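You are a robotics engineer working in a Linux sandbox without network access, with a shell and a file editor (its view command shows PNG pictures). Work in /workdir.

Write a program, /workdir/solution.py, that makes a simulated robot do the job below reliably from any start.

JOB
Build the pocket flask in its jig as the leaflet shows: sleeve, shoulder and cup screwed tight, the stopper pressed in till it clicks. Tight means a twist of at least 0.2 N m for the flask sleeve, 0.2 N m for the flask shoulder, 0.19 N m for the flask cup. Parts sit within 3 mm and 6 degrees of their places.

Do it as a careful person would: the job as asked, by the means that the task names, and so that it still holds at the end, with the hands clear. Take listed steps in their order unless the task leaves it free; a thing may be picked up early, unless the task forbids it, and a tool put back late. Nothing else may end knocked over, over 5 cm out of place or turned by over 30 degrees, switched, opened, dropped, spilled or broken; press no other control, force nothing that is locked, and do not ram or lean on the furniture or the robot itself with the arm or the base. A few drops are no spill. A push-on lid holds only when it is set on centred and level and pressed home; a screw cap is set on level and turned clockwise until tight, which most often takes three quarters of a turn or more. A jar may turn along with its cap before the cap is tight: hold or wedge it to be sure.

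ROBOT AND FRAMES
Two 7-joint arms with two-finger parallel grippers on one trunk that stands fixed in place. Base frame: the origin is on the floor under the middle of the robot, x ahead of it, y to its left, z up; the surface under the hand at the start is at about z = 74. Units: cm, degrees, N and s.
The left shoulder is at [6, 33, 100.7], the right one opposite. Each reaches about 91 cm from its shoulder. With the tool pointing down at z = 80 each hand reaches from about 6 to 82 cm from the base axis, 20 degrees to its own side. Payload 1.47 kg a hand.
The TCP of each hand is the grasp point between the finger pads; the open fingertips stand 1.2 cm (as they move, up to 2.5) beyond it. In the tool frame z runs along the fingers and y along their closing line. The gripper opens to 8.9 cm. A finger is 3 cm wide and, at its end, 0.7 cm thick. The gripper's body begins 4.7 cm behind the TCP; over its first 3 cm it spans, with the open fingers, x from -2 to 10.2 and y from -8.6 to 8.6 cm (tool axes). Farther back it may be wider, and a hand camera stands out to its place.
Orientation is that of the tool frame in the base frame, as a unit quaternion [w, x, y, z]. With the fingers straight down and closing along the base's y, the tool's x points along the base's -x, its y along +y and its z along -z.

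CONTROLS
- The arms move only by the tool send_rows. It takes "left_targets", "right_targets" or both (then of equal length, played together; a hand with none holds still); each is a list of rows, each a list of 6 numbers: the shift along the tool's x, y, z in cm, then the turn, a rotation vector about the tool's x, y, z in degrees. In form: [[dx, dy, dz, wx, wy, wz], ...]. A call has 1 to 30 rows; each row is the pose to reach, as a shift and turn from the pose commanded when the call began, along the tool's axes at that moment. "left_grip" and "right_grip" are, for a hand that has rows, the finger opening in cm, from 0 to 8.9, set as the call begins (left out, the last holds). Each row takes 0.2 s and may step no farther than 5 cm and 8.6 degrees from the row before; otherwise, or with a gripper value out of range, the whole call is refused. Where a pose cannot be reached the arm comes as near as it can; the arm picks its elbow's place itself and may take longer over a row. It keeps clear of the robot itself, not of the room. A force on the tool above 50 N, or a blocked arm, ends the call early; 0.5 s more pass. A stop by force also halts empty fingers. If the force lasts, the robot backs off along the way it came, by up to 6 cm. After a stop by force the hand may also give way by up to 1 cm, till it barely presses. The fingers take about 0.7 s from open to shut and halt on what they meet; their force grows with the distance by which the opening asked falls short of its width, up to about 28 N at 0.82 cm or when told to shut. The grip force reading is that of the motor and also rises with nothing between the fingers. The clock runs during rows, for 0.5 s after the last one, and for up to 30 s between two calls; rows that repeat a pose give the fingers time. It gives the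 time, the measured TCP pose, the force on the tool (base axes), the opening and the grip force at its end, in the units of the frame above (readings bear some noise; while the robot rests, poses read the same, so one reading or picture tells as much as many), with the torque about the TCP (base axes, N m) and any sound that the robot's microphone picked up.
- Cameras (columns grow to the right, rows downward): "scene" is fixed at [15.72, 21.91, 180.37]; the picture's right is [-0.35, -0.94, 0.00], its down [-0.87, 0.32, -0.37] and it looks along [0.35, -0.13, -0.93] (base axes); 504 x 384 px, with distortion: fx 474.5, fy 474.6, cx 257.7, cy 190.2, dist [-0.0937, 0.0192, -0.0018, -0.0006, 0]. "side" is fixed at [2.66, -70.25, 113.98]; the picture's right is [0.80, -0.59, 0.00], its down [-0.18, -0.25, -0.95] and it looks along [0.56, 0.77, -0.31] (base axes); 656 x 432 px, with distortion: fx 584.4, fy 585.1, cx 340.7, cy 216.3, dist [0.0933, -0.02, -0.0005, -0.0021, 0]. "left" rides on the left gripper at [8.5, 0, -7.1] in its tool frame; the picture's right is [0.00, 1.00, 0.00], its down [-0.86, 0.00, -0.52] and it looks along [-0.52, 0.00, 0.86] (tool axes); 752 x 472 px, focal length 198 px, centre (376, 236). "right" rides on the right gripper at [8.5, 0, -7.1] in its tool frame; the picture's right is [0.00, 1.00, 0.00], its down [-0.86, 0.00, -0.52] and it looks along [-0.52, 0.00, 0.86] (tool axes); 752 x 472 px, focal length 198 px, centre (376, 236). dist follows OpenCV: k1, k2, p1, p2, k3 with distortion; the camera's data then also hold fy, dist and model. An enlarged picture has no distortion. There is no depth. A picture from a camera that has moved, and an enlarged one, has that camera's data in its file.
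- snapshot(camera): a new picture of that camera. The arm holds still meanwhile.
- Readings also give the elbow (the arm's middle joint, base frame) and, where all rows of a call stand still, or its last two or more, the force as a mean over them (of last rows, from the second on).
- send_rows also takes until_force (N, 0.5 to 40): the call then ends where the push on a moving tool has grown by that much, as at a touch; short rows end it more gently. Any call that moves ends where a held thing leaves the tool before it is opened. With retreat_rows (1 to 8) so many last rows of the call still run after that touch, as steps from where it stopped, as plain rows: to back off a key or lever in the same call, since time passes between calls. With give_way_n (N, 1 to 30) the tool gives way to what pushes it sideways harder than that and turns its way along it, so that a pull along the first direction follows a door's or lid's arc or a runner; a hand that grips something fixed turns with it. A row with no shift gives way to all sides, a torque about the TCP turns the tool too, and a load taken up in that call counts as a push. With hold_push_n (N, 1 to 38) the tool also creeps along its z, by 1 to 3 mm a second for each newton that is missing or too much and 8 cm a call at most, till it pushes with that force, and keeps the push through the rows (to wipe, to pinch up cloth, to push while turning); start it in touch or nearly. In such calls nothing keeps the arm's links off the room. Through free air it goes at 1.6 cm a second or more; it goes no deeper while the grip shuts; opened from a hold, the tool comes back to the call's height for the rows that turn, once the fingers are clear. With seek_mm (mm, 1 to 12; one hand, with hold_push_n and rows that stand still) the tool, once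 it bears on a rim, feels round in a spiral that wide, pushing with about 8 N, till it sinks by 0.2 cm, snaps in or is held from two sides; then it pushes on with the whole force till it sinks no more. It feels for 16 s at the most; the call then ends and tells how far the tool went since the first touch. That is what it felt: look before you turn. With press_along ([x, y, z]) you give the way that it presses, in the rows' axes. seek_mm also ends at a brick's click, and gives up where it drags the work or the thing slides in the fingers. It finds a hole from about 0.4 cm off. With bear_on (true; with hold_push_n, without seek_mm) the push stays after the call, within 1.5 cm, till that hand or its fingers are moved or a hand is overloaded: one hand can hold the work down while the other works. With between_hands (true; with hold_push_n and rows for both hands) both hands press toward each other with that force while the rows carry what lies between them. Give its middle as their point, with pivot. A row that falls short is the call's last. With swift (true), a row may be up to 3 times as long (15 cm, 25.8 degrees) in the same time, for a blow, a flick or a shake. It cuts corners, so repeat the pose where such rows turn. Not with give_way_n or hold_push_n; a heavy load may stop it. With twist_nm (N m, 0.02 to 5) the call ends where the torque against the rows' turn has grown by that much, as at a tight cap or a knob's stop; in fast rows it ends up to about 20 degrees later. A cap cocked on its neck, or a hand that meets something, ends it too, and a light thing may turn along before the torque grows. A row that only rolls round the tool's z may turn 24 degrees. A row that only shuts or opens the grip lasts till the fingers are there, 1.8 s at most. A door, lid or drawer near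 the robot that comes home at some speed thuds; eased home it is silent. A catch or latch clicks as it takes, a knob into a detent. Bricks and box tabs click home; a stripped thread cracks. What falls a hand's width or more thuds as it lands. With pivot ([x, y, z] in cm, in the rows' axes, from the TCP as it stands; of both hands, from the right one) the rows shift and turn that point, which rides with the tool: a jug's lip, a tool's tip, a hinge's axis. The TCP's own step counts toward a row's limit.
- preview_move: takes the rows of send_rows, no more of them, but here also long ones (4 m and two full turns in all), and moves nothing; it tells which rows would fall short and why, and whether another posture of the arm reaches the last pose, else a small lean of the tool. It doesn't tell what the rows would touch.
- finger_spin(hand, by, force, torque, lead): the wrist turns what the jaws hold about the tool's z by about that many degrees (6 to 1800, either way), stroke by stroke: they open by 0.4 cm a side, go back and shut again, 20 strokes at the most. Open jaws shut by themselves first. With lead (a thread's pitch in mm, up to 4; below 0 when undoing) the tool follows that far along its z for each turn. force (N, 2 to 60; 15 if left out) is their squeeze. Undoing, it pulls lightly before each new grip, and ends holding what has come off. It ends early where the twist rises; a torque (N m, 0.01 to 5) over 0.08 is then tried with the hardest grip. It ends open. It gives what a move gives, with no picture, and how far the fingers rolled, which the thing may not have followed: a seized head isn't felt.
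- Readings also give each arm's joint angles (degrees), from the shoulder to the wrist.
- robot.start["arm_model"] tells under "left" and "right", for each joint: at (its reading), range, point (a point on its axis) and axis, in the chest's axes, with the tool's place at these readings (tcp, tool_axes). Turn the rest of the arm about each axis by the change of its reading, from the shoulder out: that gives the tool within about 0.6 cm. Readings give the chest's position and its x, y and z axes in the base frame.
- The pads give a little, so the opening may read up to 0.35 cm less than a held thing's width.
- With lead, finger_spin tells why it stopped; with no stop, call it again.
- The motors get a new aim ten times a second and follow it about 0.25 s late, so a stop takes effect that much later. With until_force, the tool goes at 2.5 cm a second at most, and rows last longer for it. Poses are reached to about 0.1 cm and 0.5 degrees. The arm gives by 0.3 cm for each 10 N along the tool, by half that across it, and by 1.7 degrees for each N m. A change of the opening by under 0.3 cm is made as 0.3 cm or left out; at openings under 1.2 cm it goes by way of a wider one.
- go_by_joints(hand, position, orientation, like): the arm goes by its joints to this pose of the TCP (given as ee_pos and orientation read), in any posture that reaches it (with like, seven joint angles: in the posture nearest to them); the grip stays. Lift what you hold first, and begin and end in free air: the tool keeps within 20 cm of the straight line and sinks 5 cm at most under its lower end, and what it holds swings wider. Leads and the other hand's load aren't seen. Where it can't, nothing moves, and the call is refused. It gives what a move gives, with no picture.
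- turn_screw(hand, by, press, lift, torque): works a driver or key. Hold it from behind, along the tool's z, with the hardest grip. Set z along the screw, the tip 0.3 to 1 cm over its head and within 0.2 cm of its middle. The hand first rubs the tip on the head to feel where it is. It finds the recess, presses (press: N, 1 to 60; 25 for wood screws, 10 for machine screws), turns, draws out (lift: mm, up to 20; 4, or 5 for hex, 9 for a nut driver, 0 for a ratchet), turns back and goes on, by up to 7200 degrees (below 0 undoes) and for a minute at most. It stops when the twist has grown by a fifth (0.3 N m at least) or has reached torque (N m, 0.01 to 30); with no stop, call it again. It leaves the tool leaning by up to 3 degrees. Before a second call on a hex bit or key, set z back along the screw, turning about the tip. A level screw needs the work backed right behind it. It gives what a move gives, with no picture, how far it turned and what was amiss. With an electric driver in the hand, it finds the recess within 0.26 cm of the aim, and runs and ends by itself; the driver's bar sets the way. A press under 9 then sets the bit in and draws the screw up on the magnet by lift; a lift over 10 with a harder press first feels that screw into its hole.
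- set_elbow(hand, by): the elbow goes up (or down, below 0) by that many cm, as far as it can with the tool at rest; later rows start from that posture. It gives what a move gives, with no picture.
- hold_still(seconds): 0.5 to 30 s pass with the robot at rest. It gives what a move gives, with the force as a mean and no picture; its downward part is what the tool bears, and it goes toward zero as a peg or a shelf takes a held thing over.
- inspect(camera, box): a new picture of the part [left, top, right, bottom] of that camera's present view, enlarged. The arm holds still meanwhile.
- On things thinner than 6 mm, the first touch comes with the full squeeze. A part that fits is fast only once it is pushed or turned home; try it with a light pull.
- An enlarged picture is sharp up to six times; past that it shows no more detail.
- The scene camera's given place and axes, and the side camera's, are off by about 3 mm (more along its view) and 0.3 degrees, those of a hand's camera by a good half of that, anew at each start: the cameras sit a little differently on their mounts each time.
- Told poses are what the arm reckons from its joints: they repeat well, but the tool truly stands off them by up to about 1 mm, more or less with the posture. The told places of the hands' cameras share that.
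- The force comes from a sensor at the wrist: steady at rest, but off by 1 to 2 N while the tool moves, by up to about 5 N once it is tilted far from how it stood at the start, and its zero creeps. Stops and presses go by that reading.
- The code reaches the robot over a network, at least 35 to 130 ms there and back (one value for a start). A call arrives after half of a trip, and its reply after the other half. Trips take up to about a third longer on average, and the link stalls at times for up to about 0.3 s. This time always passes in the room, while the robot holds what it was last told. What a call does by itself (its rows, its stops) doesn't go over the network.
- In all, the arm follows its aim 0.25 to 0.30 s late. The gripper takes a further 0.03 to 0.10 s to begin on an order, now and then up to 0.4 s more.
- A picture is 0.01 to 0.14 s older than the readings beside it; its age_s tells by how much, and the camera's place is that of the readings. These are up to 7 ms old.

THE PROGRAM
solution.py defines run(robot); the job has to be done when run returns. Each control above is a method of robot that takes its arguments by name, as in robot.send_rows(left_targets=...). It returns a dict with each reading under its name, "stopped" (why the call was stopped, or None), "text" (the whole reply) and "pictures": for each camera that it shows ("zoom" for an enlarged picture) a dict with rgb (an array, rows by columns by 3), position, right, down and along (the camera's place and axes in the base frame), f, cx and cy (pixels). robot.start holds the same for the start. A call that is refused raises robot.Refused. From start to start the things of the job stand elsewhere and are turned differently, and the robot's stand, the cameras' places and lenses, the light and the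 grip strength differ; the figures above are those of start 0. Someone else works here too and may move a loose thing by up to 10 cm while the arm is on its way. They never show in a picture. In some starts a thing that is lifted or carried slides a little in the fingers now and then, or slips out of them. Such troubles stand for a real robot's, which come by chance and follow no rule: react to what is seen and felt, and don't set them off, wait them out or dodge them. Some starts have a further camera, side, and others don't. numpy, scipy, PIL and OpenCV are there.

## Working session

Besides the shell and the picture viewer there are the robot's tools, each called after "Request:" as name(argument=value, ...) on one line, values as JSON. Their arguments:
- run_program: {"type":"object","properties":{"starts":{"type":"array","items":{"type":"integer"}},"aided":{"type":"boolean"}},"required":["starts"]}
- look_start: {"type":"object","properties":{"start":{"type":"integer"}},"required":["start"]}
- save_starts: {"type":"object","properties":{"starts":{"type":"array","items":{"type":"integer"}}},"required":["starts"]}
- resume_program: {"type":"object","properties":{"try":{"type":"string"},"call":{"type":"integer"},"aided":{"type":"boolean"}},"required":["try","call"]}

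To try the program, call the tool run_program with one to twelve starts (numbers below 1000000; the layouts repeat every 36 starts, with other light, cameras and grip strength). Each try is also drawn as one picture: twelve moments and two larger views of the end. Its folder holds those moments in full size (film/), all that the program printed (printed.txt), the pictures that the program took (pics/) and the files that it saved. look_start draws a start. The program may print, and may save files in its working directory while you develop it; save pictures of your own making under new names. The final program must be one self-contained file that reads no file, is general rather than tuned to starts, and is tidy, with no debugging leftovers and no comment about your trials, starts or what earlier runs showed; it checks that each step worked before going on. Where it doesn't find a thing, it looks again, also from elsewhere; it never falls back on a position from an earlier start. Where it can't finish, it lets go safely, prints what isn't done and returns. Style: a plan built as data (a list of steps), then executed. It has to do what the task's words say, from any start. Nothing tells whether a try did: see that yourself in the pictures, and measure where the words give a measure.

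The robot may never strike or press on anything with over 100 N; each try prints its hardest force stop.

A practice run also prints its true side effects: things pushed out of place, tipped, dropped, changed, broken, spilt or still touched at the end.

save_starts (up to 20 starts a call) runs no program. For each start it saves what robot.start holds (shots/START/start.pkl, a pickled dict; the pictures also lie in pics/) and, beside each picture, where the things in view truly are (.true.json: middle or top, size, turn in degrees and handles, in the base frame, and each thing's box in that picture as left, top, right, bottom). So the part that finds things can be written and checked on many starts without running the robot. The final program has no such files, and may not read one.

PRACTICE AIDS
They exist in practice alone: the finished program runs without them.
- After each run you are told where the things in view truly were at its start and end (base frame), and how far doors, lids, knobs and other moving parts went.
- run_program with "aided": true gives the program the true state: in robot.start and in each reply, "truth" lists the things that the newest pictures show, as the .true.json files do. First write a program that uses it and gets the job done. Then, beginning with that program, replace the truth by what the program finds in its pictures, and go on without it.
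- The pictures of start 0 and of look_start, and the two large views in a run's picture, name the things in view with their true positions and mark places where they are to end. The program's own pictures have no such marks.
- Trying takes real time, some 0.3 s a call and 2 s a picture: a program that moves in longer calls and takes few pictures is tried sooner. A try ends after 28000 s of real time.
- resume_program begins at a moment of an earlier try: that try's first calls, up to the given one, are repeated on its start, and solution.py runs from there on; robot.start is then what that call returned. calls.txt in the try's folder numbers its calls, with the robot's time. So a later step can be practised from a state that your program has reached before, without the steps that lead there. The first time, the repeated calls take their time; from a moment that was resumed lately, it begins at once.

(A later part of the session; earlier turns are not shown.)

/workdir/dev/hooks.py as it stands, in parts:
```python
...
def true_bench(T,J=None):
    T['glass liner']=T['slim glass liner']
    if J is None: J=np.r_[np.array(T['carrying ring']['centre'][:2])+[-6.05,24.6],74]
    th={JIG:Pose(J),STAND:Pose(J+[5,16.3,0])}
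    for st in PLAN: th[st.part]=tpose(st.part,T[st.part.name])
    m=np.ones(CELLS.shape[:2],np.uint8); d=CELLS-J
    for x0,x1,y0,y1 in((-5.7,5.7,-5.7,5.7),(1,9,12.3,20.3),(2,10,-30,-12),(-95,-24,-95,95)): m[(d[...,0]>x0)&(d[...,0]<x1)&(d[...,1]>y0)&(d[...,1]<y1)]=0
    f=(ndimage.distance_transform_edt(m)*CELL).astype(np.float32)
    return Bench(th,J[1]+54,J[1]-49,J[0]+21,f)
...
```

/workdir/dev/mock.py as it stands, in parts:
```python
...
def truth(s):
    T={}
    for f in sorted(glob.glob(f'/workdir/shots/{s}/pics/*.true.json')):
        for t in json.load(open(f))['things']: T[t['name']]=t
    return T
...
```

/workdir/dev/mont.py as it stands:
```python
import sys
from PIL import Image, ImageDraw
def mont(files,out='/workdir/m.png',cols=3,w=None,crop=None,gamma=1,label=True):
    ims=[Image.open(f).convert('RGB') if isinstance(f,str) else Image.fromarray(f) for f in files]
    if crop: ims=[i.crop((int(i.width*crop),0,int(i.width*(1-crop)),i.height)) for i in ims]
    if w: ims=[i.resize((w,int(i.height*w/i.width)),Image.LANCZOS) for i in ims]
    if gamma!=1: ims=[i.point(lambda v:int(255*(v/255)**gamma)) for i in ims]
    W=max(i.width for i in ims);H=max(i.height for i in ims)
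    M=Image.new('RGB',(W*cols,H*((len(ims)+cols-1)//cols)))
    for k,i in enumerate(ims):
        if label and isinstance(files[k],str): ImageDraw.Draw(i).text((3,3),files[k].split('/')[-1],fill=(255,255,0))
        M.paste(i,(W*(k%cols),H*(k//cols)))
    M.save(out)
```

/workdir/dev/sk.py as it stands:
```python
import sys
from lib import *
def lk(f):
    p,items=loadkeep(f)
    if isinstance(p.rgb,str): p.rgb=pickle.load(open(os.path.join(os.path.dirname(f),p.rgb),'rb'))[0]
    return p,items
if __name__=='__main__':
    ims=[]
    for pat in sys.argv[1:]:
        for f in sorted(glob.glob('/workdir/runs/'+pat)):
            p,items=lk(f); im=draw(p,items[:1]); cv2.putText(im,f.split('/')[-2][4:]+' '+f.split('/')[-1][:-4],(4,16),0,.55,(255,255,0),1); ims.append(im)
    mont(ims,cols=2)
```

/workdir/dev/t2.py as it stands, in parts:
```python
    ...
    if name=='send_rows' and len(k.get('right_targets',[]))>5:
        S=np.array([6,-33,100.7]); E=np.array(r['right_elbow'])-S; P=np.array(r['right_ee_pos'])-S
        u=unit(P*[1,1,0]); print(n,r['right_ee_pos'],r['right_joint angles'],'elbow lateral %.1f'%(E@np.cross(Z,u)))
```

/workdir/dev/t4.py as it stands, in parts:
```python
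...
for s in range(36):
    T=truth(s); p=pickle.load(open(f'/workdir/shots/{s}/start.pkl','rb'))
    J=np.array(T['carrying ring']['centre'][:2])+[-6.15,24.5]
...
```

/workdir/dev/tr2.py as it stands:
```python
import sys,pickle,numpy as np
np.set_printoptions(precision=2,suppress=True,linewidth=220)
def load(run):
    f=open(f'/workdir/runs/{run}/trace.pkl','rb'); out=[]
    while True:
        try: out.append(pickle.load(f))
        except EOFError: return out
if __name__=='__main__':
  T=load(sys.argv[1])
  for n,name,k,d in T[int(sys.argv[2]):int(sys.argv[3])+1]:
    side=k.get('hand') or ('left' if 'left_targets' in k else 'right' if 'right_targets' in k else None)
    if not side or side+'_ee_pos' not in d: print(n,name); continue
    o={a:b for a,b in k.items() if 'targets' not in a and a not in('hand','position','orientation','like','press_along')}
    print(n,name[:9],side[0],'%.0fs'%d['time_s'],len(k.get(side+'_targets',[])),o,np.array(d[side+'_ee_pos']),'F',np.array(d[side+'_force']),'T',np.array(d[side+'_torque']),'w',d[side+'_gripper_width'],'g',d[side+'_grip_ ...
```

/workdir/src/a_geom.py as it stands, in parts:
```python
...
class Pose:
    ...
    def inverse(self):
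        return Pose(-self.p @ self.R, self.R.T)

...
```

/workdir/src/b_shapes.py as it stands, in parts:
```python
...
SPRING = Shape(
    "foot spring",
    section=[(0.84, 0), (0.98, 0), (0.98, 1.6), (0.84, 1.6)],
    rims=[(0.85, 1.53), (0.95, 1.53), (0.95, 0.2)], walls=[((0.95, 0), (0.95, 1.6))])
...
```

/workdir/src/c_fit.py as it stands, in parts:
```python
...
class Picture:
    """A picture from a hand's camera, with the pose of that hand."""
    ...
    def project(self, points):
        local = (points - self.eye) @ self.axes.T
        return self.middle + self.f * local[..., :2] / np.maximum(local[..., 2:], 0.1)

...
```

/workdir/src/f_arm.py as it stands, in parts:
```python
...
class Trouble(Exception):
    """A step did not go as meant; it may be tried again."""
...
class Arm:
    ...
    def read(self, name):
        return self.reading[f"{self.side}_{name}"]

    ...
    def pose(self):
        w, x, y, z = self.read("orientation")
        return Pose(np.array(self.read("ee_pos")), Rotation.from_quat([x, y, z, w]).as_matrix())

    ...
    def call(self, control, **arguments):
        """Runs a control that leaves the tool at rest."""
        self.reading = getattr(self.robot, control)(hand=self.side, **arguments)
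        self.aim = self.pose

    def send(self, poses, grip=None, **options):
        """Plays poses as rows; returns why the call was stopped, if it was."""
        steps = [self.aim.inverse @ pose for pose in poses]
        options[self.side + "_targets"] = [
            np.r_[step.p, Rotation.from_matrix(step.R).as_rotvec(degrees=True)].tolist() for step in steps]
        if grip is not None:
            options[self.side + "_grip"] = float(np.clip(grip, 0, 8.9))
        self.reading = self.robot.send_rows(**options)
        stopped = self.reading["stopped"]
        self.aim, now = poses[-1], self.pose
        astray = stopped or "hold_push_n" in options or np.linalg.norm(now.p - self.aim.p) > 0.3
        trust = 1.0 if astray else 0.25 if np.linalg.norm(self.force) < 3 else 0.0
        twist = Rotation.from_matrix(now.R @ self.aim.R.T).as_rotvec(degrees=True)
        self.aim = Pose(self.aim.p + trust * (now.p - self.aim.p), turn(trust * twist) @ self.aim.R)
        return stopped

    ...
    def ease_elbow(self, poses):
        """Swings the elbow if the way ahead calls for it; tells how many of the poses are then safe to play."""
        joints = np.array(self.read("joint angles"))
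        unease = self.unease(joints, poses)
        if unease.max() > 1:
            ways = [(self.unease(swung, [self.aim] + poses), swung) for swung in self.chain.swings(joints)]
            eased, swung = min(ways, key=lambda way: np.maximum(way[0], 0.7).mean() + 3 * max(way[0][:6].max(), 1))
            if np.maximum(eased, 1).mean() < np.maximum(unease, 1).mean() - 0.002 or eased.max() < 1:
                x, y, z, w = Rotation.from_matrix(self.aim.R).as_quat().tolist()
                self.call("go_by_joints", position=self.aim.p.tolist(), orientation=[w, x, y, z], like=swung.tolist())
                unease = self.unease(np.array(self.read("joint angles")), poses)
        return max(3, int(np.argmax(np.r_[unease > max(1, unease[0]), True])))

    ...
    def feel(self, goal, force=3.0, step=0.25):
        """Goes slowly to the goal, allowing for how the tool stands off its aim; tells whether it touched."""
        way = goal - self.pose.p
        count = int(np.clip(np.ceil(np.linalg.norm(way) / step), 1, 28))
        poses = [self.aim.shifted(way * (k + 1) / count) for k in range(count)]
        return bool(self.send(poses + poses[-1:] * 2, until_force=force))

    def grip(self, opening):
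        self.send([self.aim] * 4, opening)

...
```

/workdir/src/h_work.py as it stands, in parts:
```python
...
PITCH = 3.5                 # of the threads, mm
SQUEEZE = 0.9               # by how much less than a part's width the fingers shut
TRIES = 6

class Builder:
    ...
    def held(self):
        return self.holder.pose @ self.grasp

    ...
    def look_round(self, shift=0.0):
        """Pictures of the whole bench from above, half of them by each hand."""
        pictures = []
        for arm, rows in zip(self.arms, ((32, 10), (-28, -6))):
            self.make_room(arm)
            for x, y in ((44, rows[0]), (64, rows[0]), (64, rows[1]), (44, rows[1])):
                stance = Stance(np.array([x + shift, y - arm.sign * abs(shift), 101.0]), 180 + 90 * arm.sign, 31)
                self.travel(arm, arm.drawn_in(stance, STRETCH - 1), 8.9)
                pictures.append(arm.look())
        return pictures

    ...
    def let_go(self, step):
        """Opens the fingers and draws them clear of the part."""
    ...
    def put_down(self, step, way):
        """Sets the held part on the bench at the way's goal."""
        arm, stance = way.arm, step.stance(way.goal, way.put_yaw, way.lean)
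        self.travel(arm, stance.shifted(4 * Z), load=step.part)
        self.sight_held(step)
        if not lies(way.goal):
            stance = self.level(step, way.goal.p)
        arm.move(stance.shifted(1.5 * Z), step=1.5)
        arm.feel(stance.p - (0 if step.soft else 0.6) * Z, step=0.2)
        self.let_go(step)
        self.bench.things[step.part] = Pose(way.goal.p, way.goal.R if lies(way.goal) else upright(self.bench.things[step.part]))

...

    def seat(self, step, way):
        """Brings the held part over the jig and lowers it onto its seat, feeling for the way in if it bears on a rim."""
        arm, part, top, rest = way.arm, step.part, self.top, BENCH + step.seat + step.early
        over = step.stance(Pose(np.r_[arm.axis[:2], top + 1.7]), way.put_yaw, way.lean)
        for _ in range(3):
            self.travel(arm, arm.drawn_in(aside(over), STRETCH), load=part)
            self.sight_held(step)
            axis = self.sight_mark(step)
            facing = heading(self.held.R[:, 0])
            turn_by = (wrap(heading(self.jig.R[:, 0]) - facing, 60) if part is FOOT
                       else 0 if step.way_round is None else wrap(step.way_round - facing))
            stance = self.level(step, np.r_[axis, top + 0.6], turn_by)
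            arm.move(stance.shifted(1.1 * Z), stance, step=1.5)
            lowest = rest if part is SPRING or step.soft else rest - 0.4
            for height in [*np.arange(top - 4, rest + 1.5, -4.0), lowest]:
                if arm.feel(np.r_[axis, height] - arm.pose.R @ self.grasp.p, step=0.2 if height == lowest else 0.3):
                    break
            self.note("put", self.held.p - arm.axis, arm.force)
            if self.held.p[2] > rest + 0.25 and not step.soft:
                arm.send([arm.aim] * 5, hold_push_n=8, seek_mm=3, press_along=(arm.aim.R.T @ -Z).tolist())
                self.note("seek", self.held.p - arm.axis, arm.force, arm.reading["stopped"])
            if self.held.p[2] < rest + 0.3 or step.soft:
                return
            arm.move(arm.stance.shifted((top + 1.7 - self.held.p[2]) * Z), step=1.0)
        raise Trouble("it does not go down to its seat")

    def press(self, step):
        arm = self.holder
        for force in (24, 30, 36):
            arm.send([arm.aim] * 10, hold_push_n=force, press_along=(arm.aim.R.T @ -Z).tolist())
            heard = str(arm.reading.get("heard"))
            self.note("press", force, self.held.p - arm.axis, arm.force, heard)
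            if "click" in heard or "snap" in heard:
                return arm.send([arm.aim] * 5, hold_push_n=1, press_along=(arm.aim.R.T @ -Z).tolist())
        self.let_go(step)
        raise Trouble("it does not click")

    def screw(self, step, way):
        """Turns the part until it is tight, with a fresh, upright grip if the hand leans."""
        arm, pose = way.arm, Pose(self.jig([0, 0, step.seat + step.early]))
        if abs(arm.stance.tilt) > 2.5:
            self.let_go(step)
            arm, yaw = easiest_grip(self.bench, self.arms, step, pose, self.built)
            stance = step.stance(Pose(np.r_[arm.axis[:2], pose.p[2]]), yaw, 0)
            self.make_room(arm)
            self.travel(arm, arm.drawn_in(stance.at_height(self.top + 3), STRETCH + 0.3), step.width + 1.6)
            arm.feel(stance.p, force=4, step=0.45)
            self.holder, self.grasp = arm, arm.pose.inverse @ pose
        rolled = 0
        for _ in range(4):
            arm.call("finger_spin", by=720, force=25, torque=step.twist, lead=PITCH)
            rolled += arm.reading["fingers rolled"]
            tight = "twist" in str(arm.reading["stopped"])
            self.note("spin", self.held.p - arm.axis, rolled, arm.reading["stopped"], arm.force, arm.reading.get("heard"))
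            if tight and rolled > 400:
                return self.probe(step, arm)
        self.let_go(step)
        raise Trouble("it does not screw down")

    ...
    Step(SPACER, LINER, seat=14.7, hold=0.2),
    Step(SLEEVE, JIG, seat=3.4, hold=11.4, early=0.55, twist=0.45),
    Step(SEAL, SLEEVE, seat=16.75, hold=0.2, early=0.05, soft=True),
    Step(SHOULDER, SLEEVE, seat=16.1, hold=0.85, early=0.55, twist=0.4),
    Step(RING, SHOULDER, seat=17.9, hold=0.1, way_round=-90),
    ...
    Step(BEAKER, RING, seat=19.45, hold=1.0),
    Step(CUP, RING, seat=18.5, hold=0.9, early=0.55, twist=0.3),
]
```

```bash
cd /workdir/dev; python3 - <<'E'
from tr2 import load
T=load('017_start10')
for n in (84,85,86,101,118):
    print(n,T[n][2].get('left_targets')[-1], len(T[n][2].get('left_targets')), T[n][2].get('left_targets')[0]); print('\n'.join(l for l in T[n][3]['text'].split('\n') if not l.startswith(('right','chest','truth'))  )[:900]); print()
E
```

```text
84 [0.0, 0.0, 0.0, 0.0, 0.0, 0.0] 5 [0.0, 0.0, 0.0, 0.0, 0.0, 0.0]
time_s: 222.7
left_ee_pos: [54.8, 15.8, 81.59]
left_orientation: [0.009, -0.33, 0.944, -0.012]
left_force: [4.4, -0.5, 8.7]
left_mean force: [0.42, 0.0, 7.44]
left_torque: [-0.16, -0.23, 0.14]
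left_gripper_width: 0.72
left_grip_force: 28.0
left_joint angles: [48.3, 22.9, -30.4, 118.0, 17.9, 41.7, -134.7]
left_elbow: [18.3, 23.09, 125.91]
left joints allow a turn about the tool's z of: [50.0, -340.0]
the left tool went since the first touch: [-0.39, 0.16, -0.04]

85 [0.0, 0.0, 0.0, 0.0, 0.0, 0.0] 4 [0.0, 0.0, 0.0, 0.0, 0.0, 0.0]
time_s: 224.8
left_ee_pos: [54.82, 15.82, 81.61]
left_orientation: [0.009, -0.33, 0.944, -0.013]
left_force: [0.2, 0.0, 0.1]
left_mean force: [0.17, -0.11, 0.38]
left_torque: [-0.01, 0.01, 0.01]
left_gripper_width: 1.96
left_grip_force: 0.1
left_joint angles: [48.2, 22.8, -30.3, 118.0, 17.8, 41.7, -134.7]
left_elbow: [18.28, 23.2, 125.9]
left joints allow a turn about the tool's z of: [50.0, -340.0]

86 [-0.02813748284744122, -0.09182666292878494, -3.158413543228477, -1.6651971631904536, 3.7418134116938695e-16, 0.014834807404289817] 5 [-0.009379160949144705, -0.03060888764292713, -1.0528045144095017, -1.6651971631904536, 3.7418134116938695e-16, 0.014834807404289817]
time_s: 226.5
left_ee_pos: [54.28, 15.84, 84.0]
left_orientation: [-0.006, -0.331, 0.944, 0.009]
left_force: [0.0, 0.1, 0.0]
left_mean force: [0.05, 0.12, 0.25]
left_torque: [-0.03, 0.0, 0.0]
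left_gripper_width: 1.96
left_grip_force: 0.0
left_joint angles: [49.2, 21.0, -31.5, 115.4, 13.9, 48.6, -131.6]
left_elbow: [17.7, 23.7, 126.52]
left joints allow a turn about the tool's z of: [50.0, -340.0]

101 [0.0, 0.0, 0.0, 0.0, 0.0, 0.0] 5 [0.0, 0.0, 0.0, 0.0, 0.0, 0.0]
time_s: 268.7
left_ee_pos: [54.93, 15.5, 81.58]
left_orientation: [0.001, -0.373, 0.928, -0.006]
left_force: [-1.4, -1.0, 7.7]
left_mean force: [-0.02, 1.96, 7.92]
left_torque: [-0.13, -0.04, -0.02]
left_gripper_width: 0.81
left_grip_force: 27.2
left_joint angles: [46.5, 23.6, -28.5, 116.2, 16.8, 43.5, -128.4]
left_elbow: [18.8, 23.2, 125.71]
left joints allow a turn about the tool's z of: [50.0, -330.0]
the left tool went since the first touch: [-0.15, -0.15, -0.42]

118 [0.0, 0.0, 0.0, 0.0, 0.0, 0.0] 5 [0.0, 0.0, 0.0, 0.0, 0.0, 0.0]
time_s: 306.6
left_ee_pos: [54.74, 15.81, 81.68]
left_orientation: [0.012, -0.331, 0.944, -0.01]
left_force: [1.0, 0.2, 0.8]
left_mean force: [-0.87, 1.18, 7.52]
left_torque: [-0.02, 0.01, 0.02]
left_gripper_width: 0.81
left_grip_force: 28.1
left_joint angles: [45.9, 22.0, -27.6, 118.4, 15.4, 41.1, -132.8]
left_elbow: [18.39, 23.69, 126.09]
left joints allow a turn about the tool's z of: [50.0, -340.0]
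the left tool went since the first touch: [-0.47, 0.18, -0.32]
stopped in row 5 (left hand): it sank and bears again, or is held from two sides; the commanded pose is now the measured one
```

```bash
cd /workdir/dev; python3 err.py 016_start10 352 359;  python3 err.py 016_start10 310 324; python3 err.py 016_start10 241 247; grep -c seek ../runs/016_*/log.txt; grep -h " put " ../runs/016_start{4,16}/log.txt
```

```text
353 r move [ 2.82  4.89 -1.09] off [-0.04  0.01 -0.03] [ 0.16 -0.22  0.03] 
354 r STOP asked [ 0.05 -0.01 -2.14] went [ 0.05  0.   -1.84] stopped in row 13 (right hand): the force on the t
355 r STOP asked [0. 0. 0.] went [ 0.15  0.26 -0.18] 
356 r STOP asked [0. 0. 0.] went [-0.05 -0.2   0.03] 
357 r move [0. 0. 0.] off [-0.06 -0.01 -0.16] [0. 0. 0.] 
358 r move [ 0.   -0.    3.12] off [-0.07 -0.01 -0.14] [-0.05  0.29  0.03] 
310 r move [-3.01 11.7  16.41] off [-0.03 -0.    0.06] [-0.03 -0.12 -0.16] 
313 r move [ 5.57  0.02 -1.15] off [-0.01 -0.03  0.06] [-0.03 -0.36 -0.16] 
314 r STOP asked [-0.    0.05 -2.01] went [-0.01  0.07 -1.57] stopped in row 11 (right hand): the force on the t
315 r move [0. 0. 0.] off [ 0.01 -0.01  0.  ] [0.   0.58 0.  ] 
316 r move [-0.01  0.    5.39] off [-0.01 -0.    0.03] [0.24 0.46 0.02] 
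317 r move [-10.26 -40.97   3.84] off [ 0.12 -0.11 -0.03] [0.3  0.14 0.17] 
318 l move [ 10.41 -33.03  -0.13] off [0.06 0.02 0.02] [-0.33  0.41  0.26] 
319 l move [-0.    0.03 -5.34] off [0.08 0.06 0.01] [-0.35  0.04  0.29] 5
320 l move [-0.05 -0.03 -3.93] off [ 0.14 -0.01  0.03] [-0.46  0.01  0.29] 4
321 finger_spin
322 l move [0. 0. 0.] off [0. 0. 0.] [0. 0. 0.] 
323 l move [0.   0.   5.46] off [-0.03  0.04  0.  ] [-0.16  0.13  0.06] 
241 l move [ 0.04  0.02 -4.62] off [0.06 0.02 0.03] [-0.01  0.26  0.12] 3.0
242 l move [ 0.    0.01 -4.03] off [0.04 0.02 0.03] [0.03 0.41 0.12] 3.0
243 l STOP asked [ 0.06 -0.01 -5.8 ] went [ 0.01  0.03 -5.47] stopped in row 28 (left hand): the force on the to
244 finger_spin
245 l move [0. 0. 0.] off [0. 0. 0.] [0. 0. 0.] 
246 l move [0.   0.   5.45] off [-0.03  0.02 -0.01] [ 0.02 -0.15 -0.  ] 
../runs/016_start10/log.txt:0
../runs/016_start16/log.txt:0
../runs/016_start4/log.txt:1
../runs/016_start7/log.txt:0
 [59 150s] put [ 0.013 -0.023  1.172] [-0.3  0.2  0.1]
 [75 175s] put [ 0.061 -0.075  3.512] [-0.55  0.68 -0.04]
 [92 208s] put [-0.007 -0.05   4.333] [ 0.1 -0.2  0.5]
 [107 232s] put [-0.039 -0.035  4.971] [ 0.2 -0.2  0.5]
 [123 264s] put [-0.008 -0.002 14.665] [ 0.2 -0.3  0.6]
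 [156 343s] put [-0.019 -0.012  6.117] [0.4 0.  1.4]
 [175 430s] put [ 0.068 -0.039 17.26 ] [-0.6  0.4  0.1]
 [192 467s] put [ 0.035  0.011 16.639] [-0.4 -0.3  0.3]
 [210 554s] put [-0.08  -0.102 17.845] [-0.7 -0.4  1.3]
 [226 584s] put [ 0.    -0.032 18.912] [-0.9  0.1  0.4]
 [245 625s] put [ 0.09   0.012 19.422] [ 0.1 -0.2  1.1]
 [262 666s] put [ 0.04   0.023 18.852] [-1.1 -0.3  0.8]
 [59 151s] put [0.056 0.041 1.204] [ 0.2 -0.3  0.3]
 [77 193s] put [ 0.045 -0.034  3.461] [ 0.01 -0.08  0.18]
 [94 222s] put [-0.023  0.011  4.367] [-0.1  0.1  0.7]
 [111 257s] put [-0.215  0.08   4.955] [ 0.  -0.8 -0.5]
 [128 295s] put [-0.14   0.142 14.665] [ 0.1 -0.3  0.3]
 [162 379s] put [-0.036 -0.006  3.87 ] [ 0.1 -0.9  0.2]
 [184 467s] put [ 0.054  0.002 17.126] [-0.1 -0.8 -0.3]
 [201 503s] put [ 0.11   0.114 16.604] [-0.2  0.1  0.2]
 [225 604s] put [-0.002  0.094 17.895] [0.3 0.1 0.8]
 [241 638s] put [ 0.033  0.078 18.934] [0.6 0.4 0.4]
 [260 681s] put [ 0.064 -0.022 19.46 ] [-0.4 -0.6  0.6]
 [277 720s] put [ 0.03   0.09  18.896] [-0.15  0.71  2.5 ]
```

```bash
cd /workdir; python3 - <<'E'
p='src/f_arm.py'; s=open(p).read()
s=s.replace("""                x, y, z, w = Rotation.from_matrix(self.aim.R).as_quat().tolist()
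                self.call("go_by_joints", position=self.aim.p.tolist(), orientation=[w, x, y, z], like=swung.tolist())
""","""                self.take_posture(swung.tolist())
""")
s=s.replace("""    def send(self, poses""","""    def take_posture(self, joints):
        \"\"\"Sets the arm to the posture nearest to these joint angles; the tool stays where it is.\"\"\"
        self.call("go_by_joints", position=self.read("ee_pos"), orientation=self.read("orientation"), like=joints)

    def send(self, poses""")
s=s.replace("""    def grip(self, opening):""","""    def bear(self, force, rows, **options):
        \"\"\"Presses straight down and then rests where that has brought the tool; returns what was heard.\"\"\"
        stopped = self.send([self.aim] * rows, hold_push_n=force, press_along=(self.aim.R.T @ -Z).tolist(), **options)
        heard = str(self.reading.get("heard"))
        if not stopped:
            self.take_posture(self.read("joint angles"))
        return heard

    def grip(self, opening):""")
open(p,'w').write(s)
p='src/h_work.py'; s=open(p).read()
a=s.index("            lowest = rest if part is SPRING"); b=s.index("            if self.held.p[2] < rest + 0.3 or step.soft:")
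s=s[:a]+"""            lowest = rest if part is SPRING or step.soft else rest - 0.4
            self.lower(axis, lowest, force=3)
            self.note("put", self.held.p - arm.axis, arm.force)
            if self.held.p[2] > rest + 0.2 and not step.soft:
                self.lower(axis, lowest, force=9)
                self.note("firm", self.held.p - arm.axis, arm.force)
            if self.held.p[2] > rest + 0.25 and not step.soft:
                arm.bear(8, rows=5, seek_mm=3)
                self.note("seek", self.held.p - arm.axis, arm.force, arm.reading["stopped"])
"""+s[b:]
s=s.replace("""    def seat(self, step, way):""","""    def lower(self, axis, lowest, force):
        \"\"\"Lets the held part down along the axis until it meets this force or is at the lowest height.\"\"\"
        arm = self.holder
        for height in [*np.arange(self.held.p[2] - 4, lowest + 1.5, -4.0), lowest]:
            if arm.feel(np.r_[axis, height] - arm.pose.R @ self.grasp.p, force, step=0.2 if height == lowest else 0.3):
                return

    def seat(self, step, way):""")
a=s.index("            arm.send([arm.aim] * 10, hold_push_n=force"); b=s.index("""        self.let_go(step)
        raise Trouble("it does not click")""")
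s=s[:a]+"""            heard = arm.bear(force, rows=10)
            self.note("press", force, self.held.p - arm.axis, arm.force, heard)
            if "click" in heard or "snap" in heard:
                return
"""+s[b:]
s=s.replace("""        for _ in range(4):
            arm.call("finger_spin", by=720, force=25, torque=step.twist, lead=PITCH)""","""        for twist in (step.twist, step.twist, LEAST_TWIST, LEAST_TWIST):
            arm.call("finger_spin", by=720, force=25, torque=twist, lead=PITCH)""")
s=s.replace("twist=0.45)","twist=0.5)").replace("twist=0.4)","twist=0.5)").replace("twist=0.3)","twist=0.4)")
s=s.replace("TRIES = 6","LEAST_TWIST = 0.3           # what has to do if the fingers slip before a part's own twist is reached\nTRIES = 6")
open(p,'w').write(s)
E
ls runs/01[56]*/survey* runs/01[56]*/ends*; cat dev/ends.py; cat > dev/sv.py <<'E'
from lib import *
def loadpics(f):
    L,extra=pickle.load(open(f,'rb')); out=[]
    for d in L:
        p=Picture.__new__(Picture); p.__dict__.update(d); p.tool=Pose(*d['tool']); p._slopes={}; out.append(p)
    return out,extra
if __name__=='__main__':
    pics,T=loadpics(glob.glob('/workdir/runs/'+sys.argv[1])[0]); mont([p.rgb for p in pics],cols=2)
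E
cd dev; python3 sv.py '016_start16/survey0*'
```

```text
runs/015_start10/ends.pkl
runs/015_start10/survey027.pkl
runs/015_start16/ends.pkl
runs/015_start16/survey027.pkl
runs/015_start4/ends.pkl
runs/015_start4/survey027.pkl
runs/015_start7/ends.pkl
runs/015_start7/survey024.pkl
runs/016_start10/ends.pkl
runs/016_start10/survey027.pkl
runs/016_start10/survey181.pkl
runs/016_start10/survey284.pkl
runs/016_start16/ends.pkl
runs/016_start16/survey027.pkl
runs/016_start4/ends.pkl
runs/016_start4/survey027.pkl
runs/016_start7/ends.pkl
runs/016_start7/survey024.pkl
runs/016_start7/survey200.pkl
from sk import *
ims=[]
for f in sorted(glob.glob('/workdir/runs/01[34]*/k*sleeve_sight_loose.pkl')):
    p,items=lk(f); S,pose=items[0]
    e=pose.inverse(p.eye)
    top=e[2]>6.7
    if not(e[2]>13.4 or e[2]<0): print(f[-50:],'no end',e); continue
    z=13.4*top; g=span(3.3,.02); u,v=np.meshgrid(g,g)
    up=unit(np.r_[e[:2],0]); side=np.cross(Z,up)
    P=pose(u[...,None]*side-v[...,None]*up+z*Z)
    im=(255*(sample(p.rgb,p.project(P))/255.)**.6).astype(np.uint8); cv2.putText(im,('top ' if top else 'bottom ')+f.split('/')[-2][4:]+(' lying' if abs(pose.axis[2])<.5 else ''),(4,16),0,.5,(255,255,0),1); ims.append(im)
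mont(ims,cols=4)
```

View /workdir/m.png

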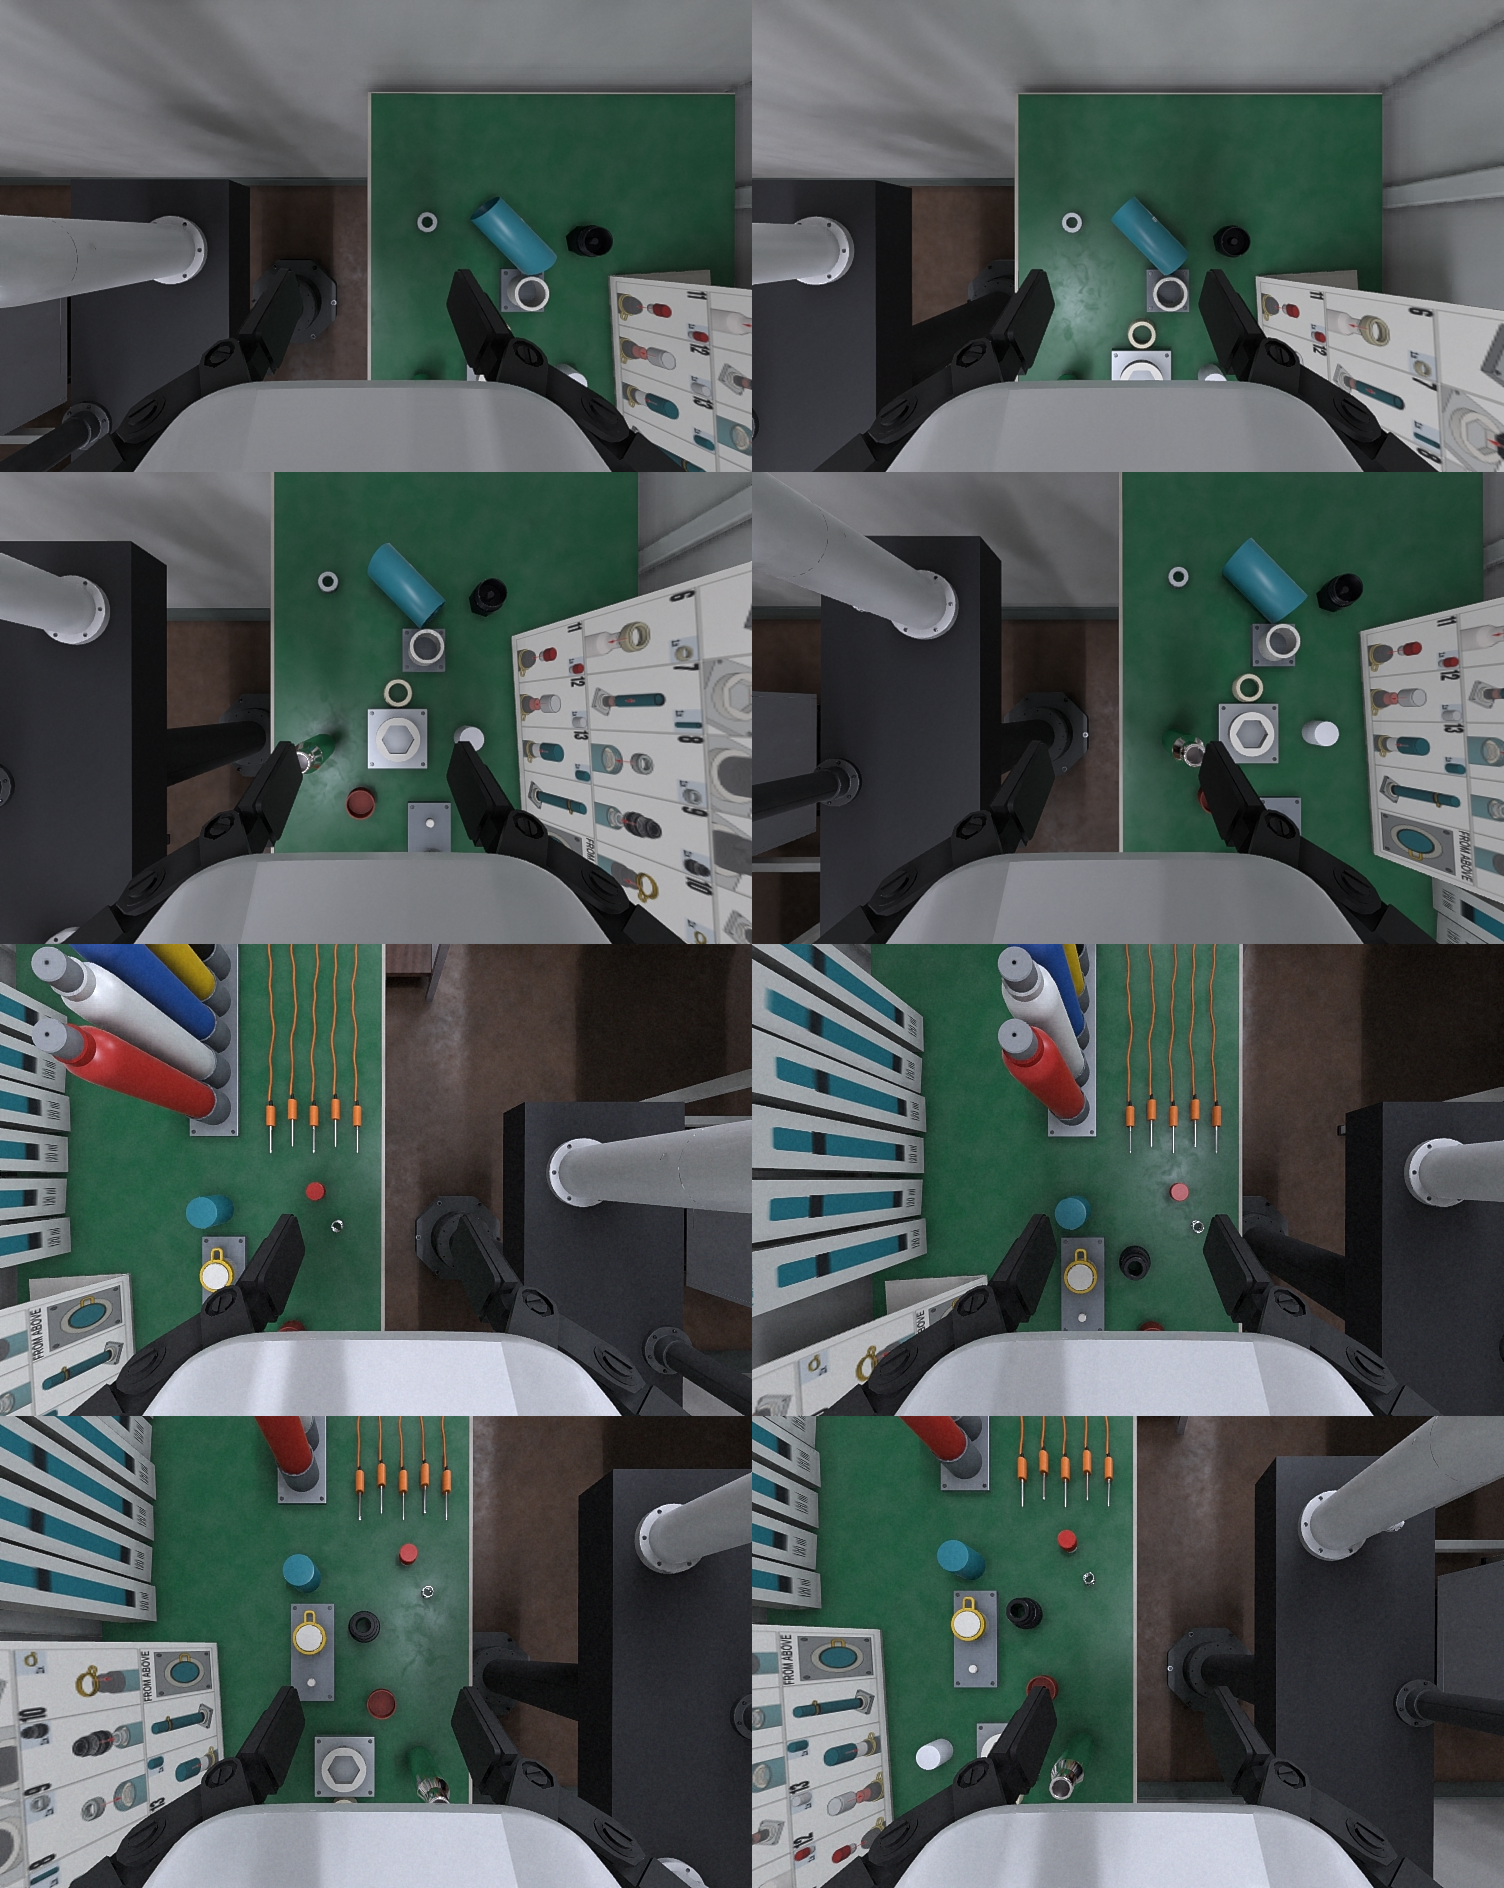

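```bash
cd /workdir/dev; cat > v1.py <<'E'
from sv import *
ims=[]
for f in sorted(glob.glob('/workdir/runs/016*/ends.pkl')):
    pics,(tags,p,R)=loadpics(f)
    for pic,z in zip(pics,tags):
        im=np.ascontiguousarray((255*(pic.rgb[:,176:576]/255.)**.7).astype(np.uint8)); e=Pose(p,R).inverse(pic.eye)
        cv2.putText(im,f.split('/')[-2][4:]+(' top' if z else ' bottom')+' %.0f out %.0f up'%(abs(e[2]-z),np.hypot(*e[:2])),(4,16),0,.5,(255,255,0),1); ims.append(im)
for s in (21,35):
    st=pickle.load(open(f'/workdir/shots/{s}/start.pkl','rb')); T=truth(s); z=st['pictures']['right']; pic=Picture(z,st['right_ee_pos'],8.9)
    u,v=pic.project(np.array(T['foot spring']['centre'])).astype(int); print(T['foot spring']['centre'],T['carrying ring']['centre'])
    ims.append(cv2.resize(pic.rgb[max(v-59,0):v+59,u-50:u+50],None,fx=4,fy=4,interpolation=cv2.INTER_CUBIC))
mont(ims,cols=5)
E
python3 v1.py
```

```text
[58.9, -10.2, 75.6] [62.5, -20.6, 76.3]
[54.0, -12.5, 75.6] [57.5, -20.6, 76.3]
```

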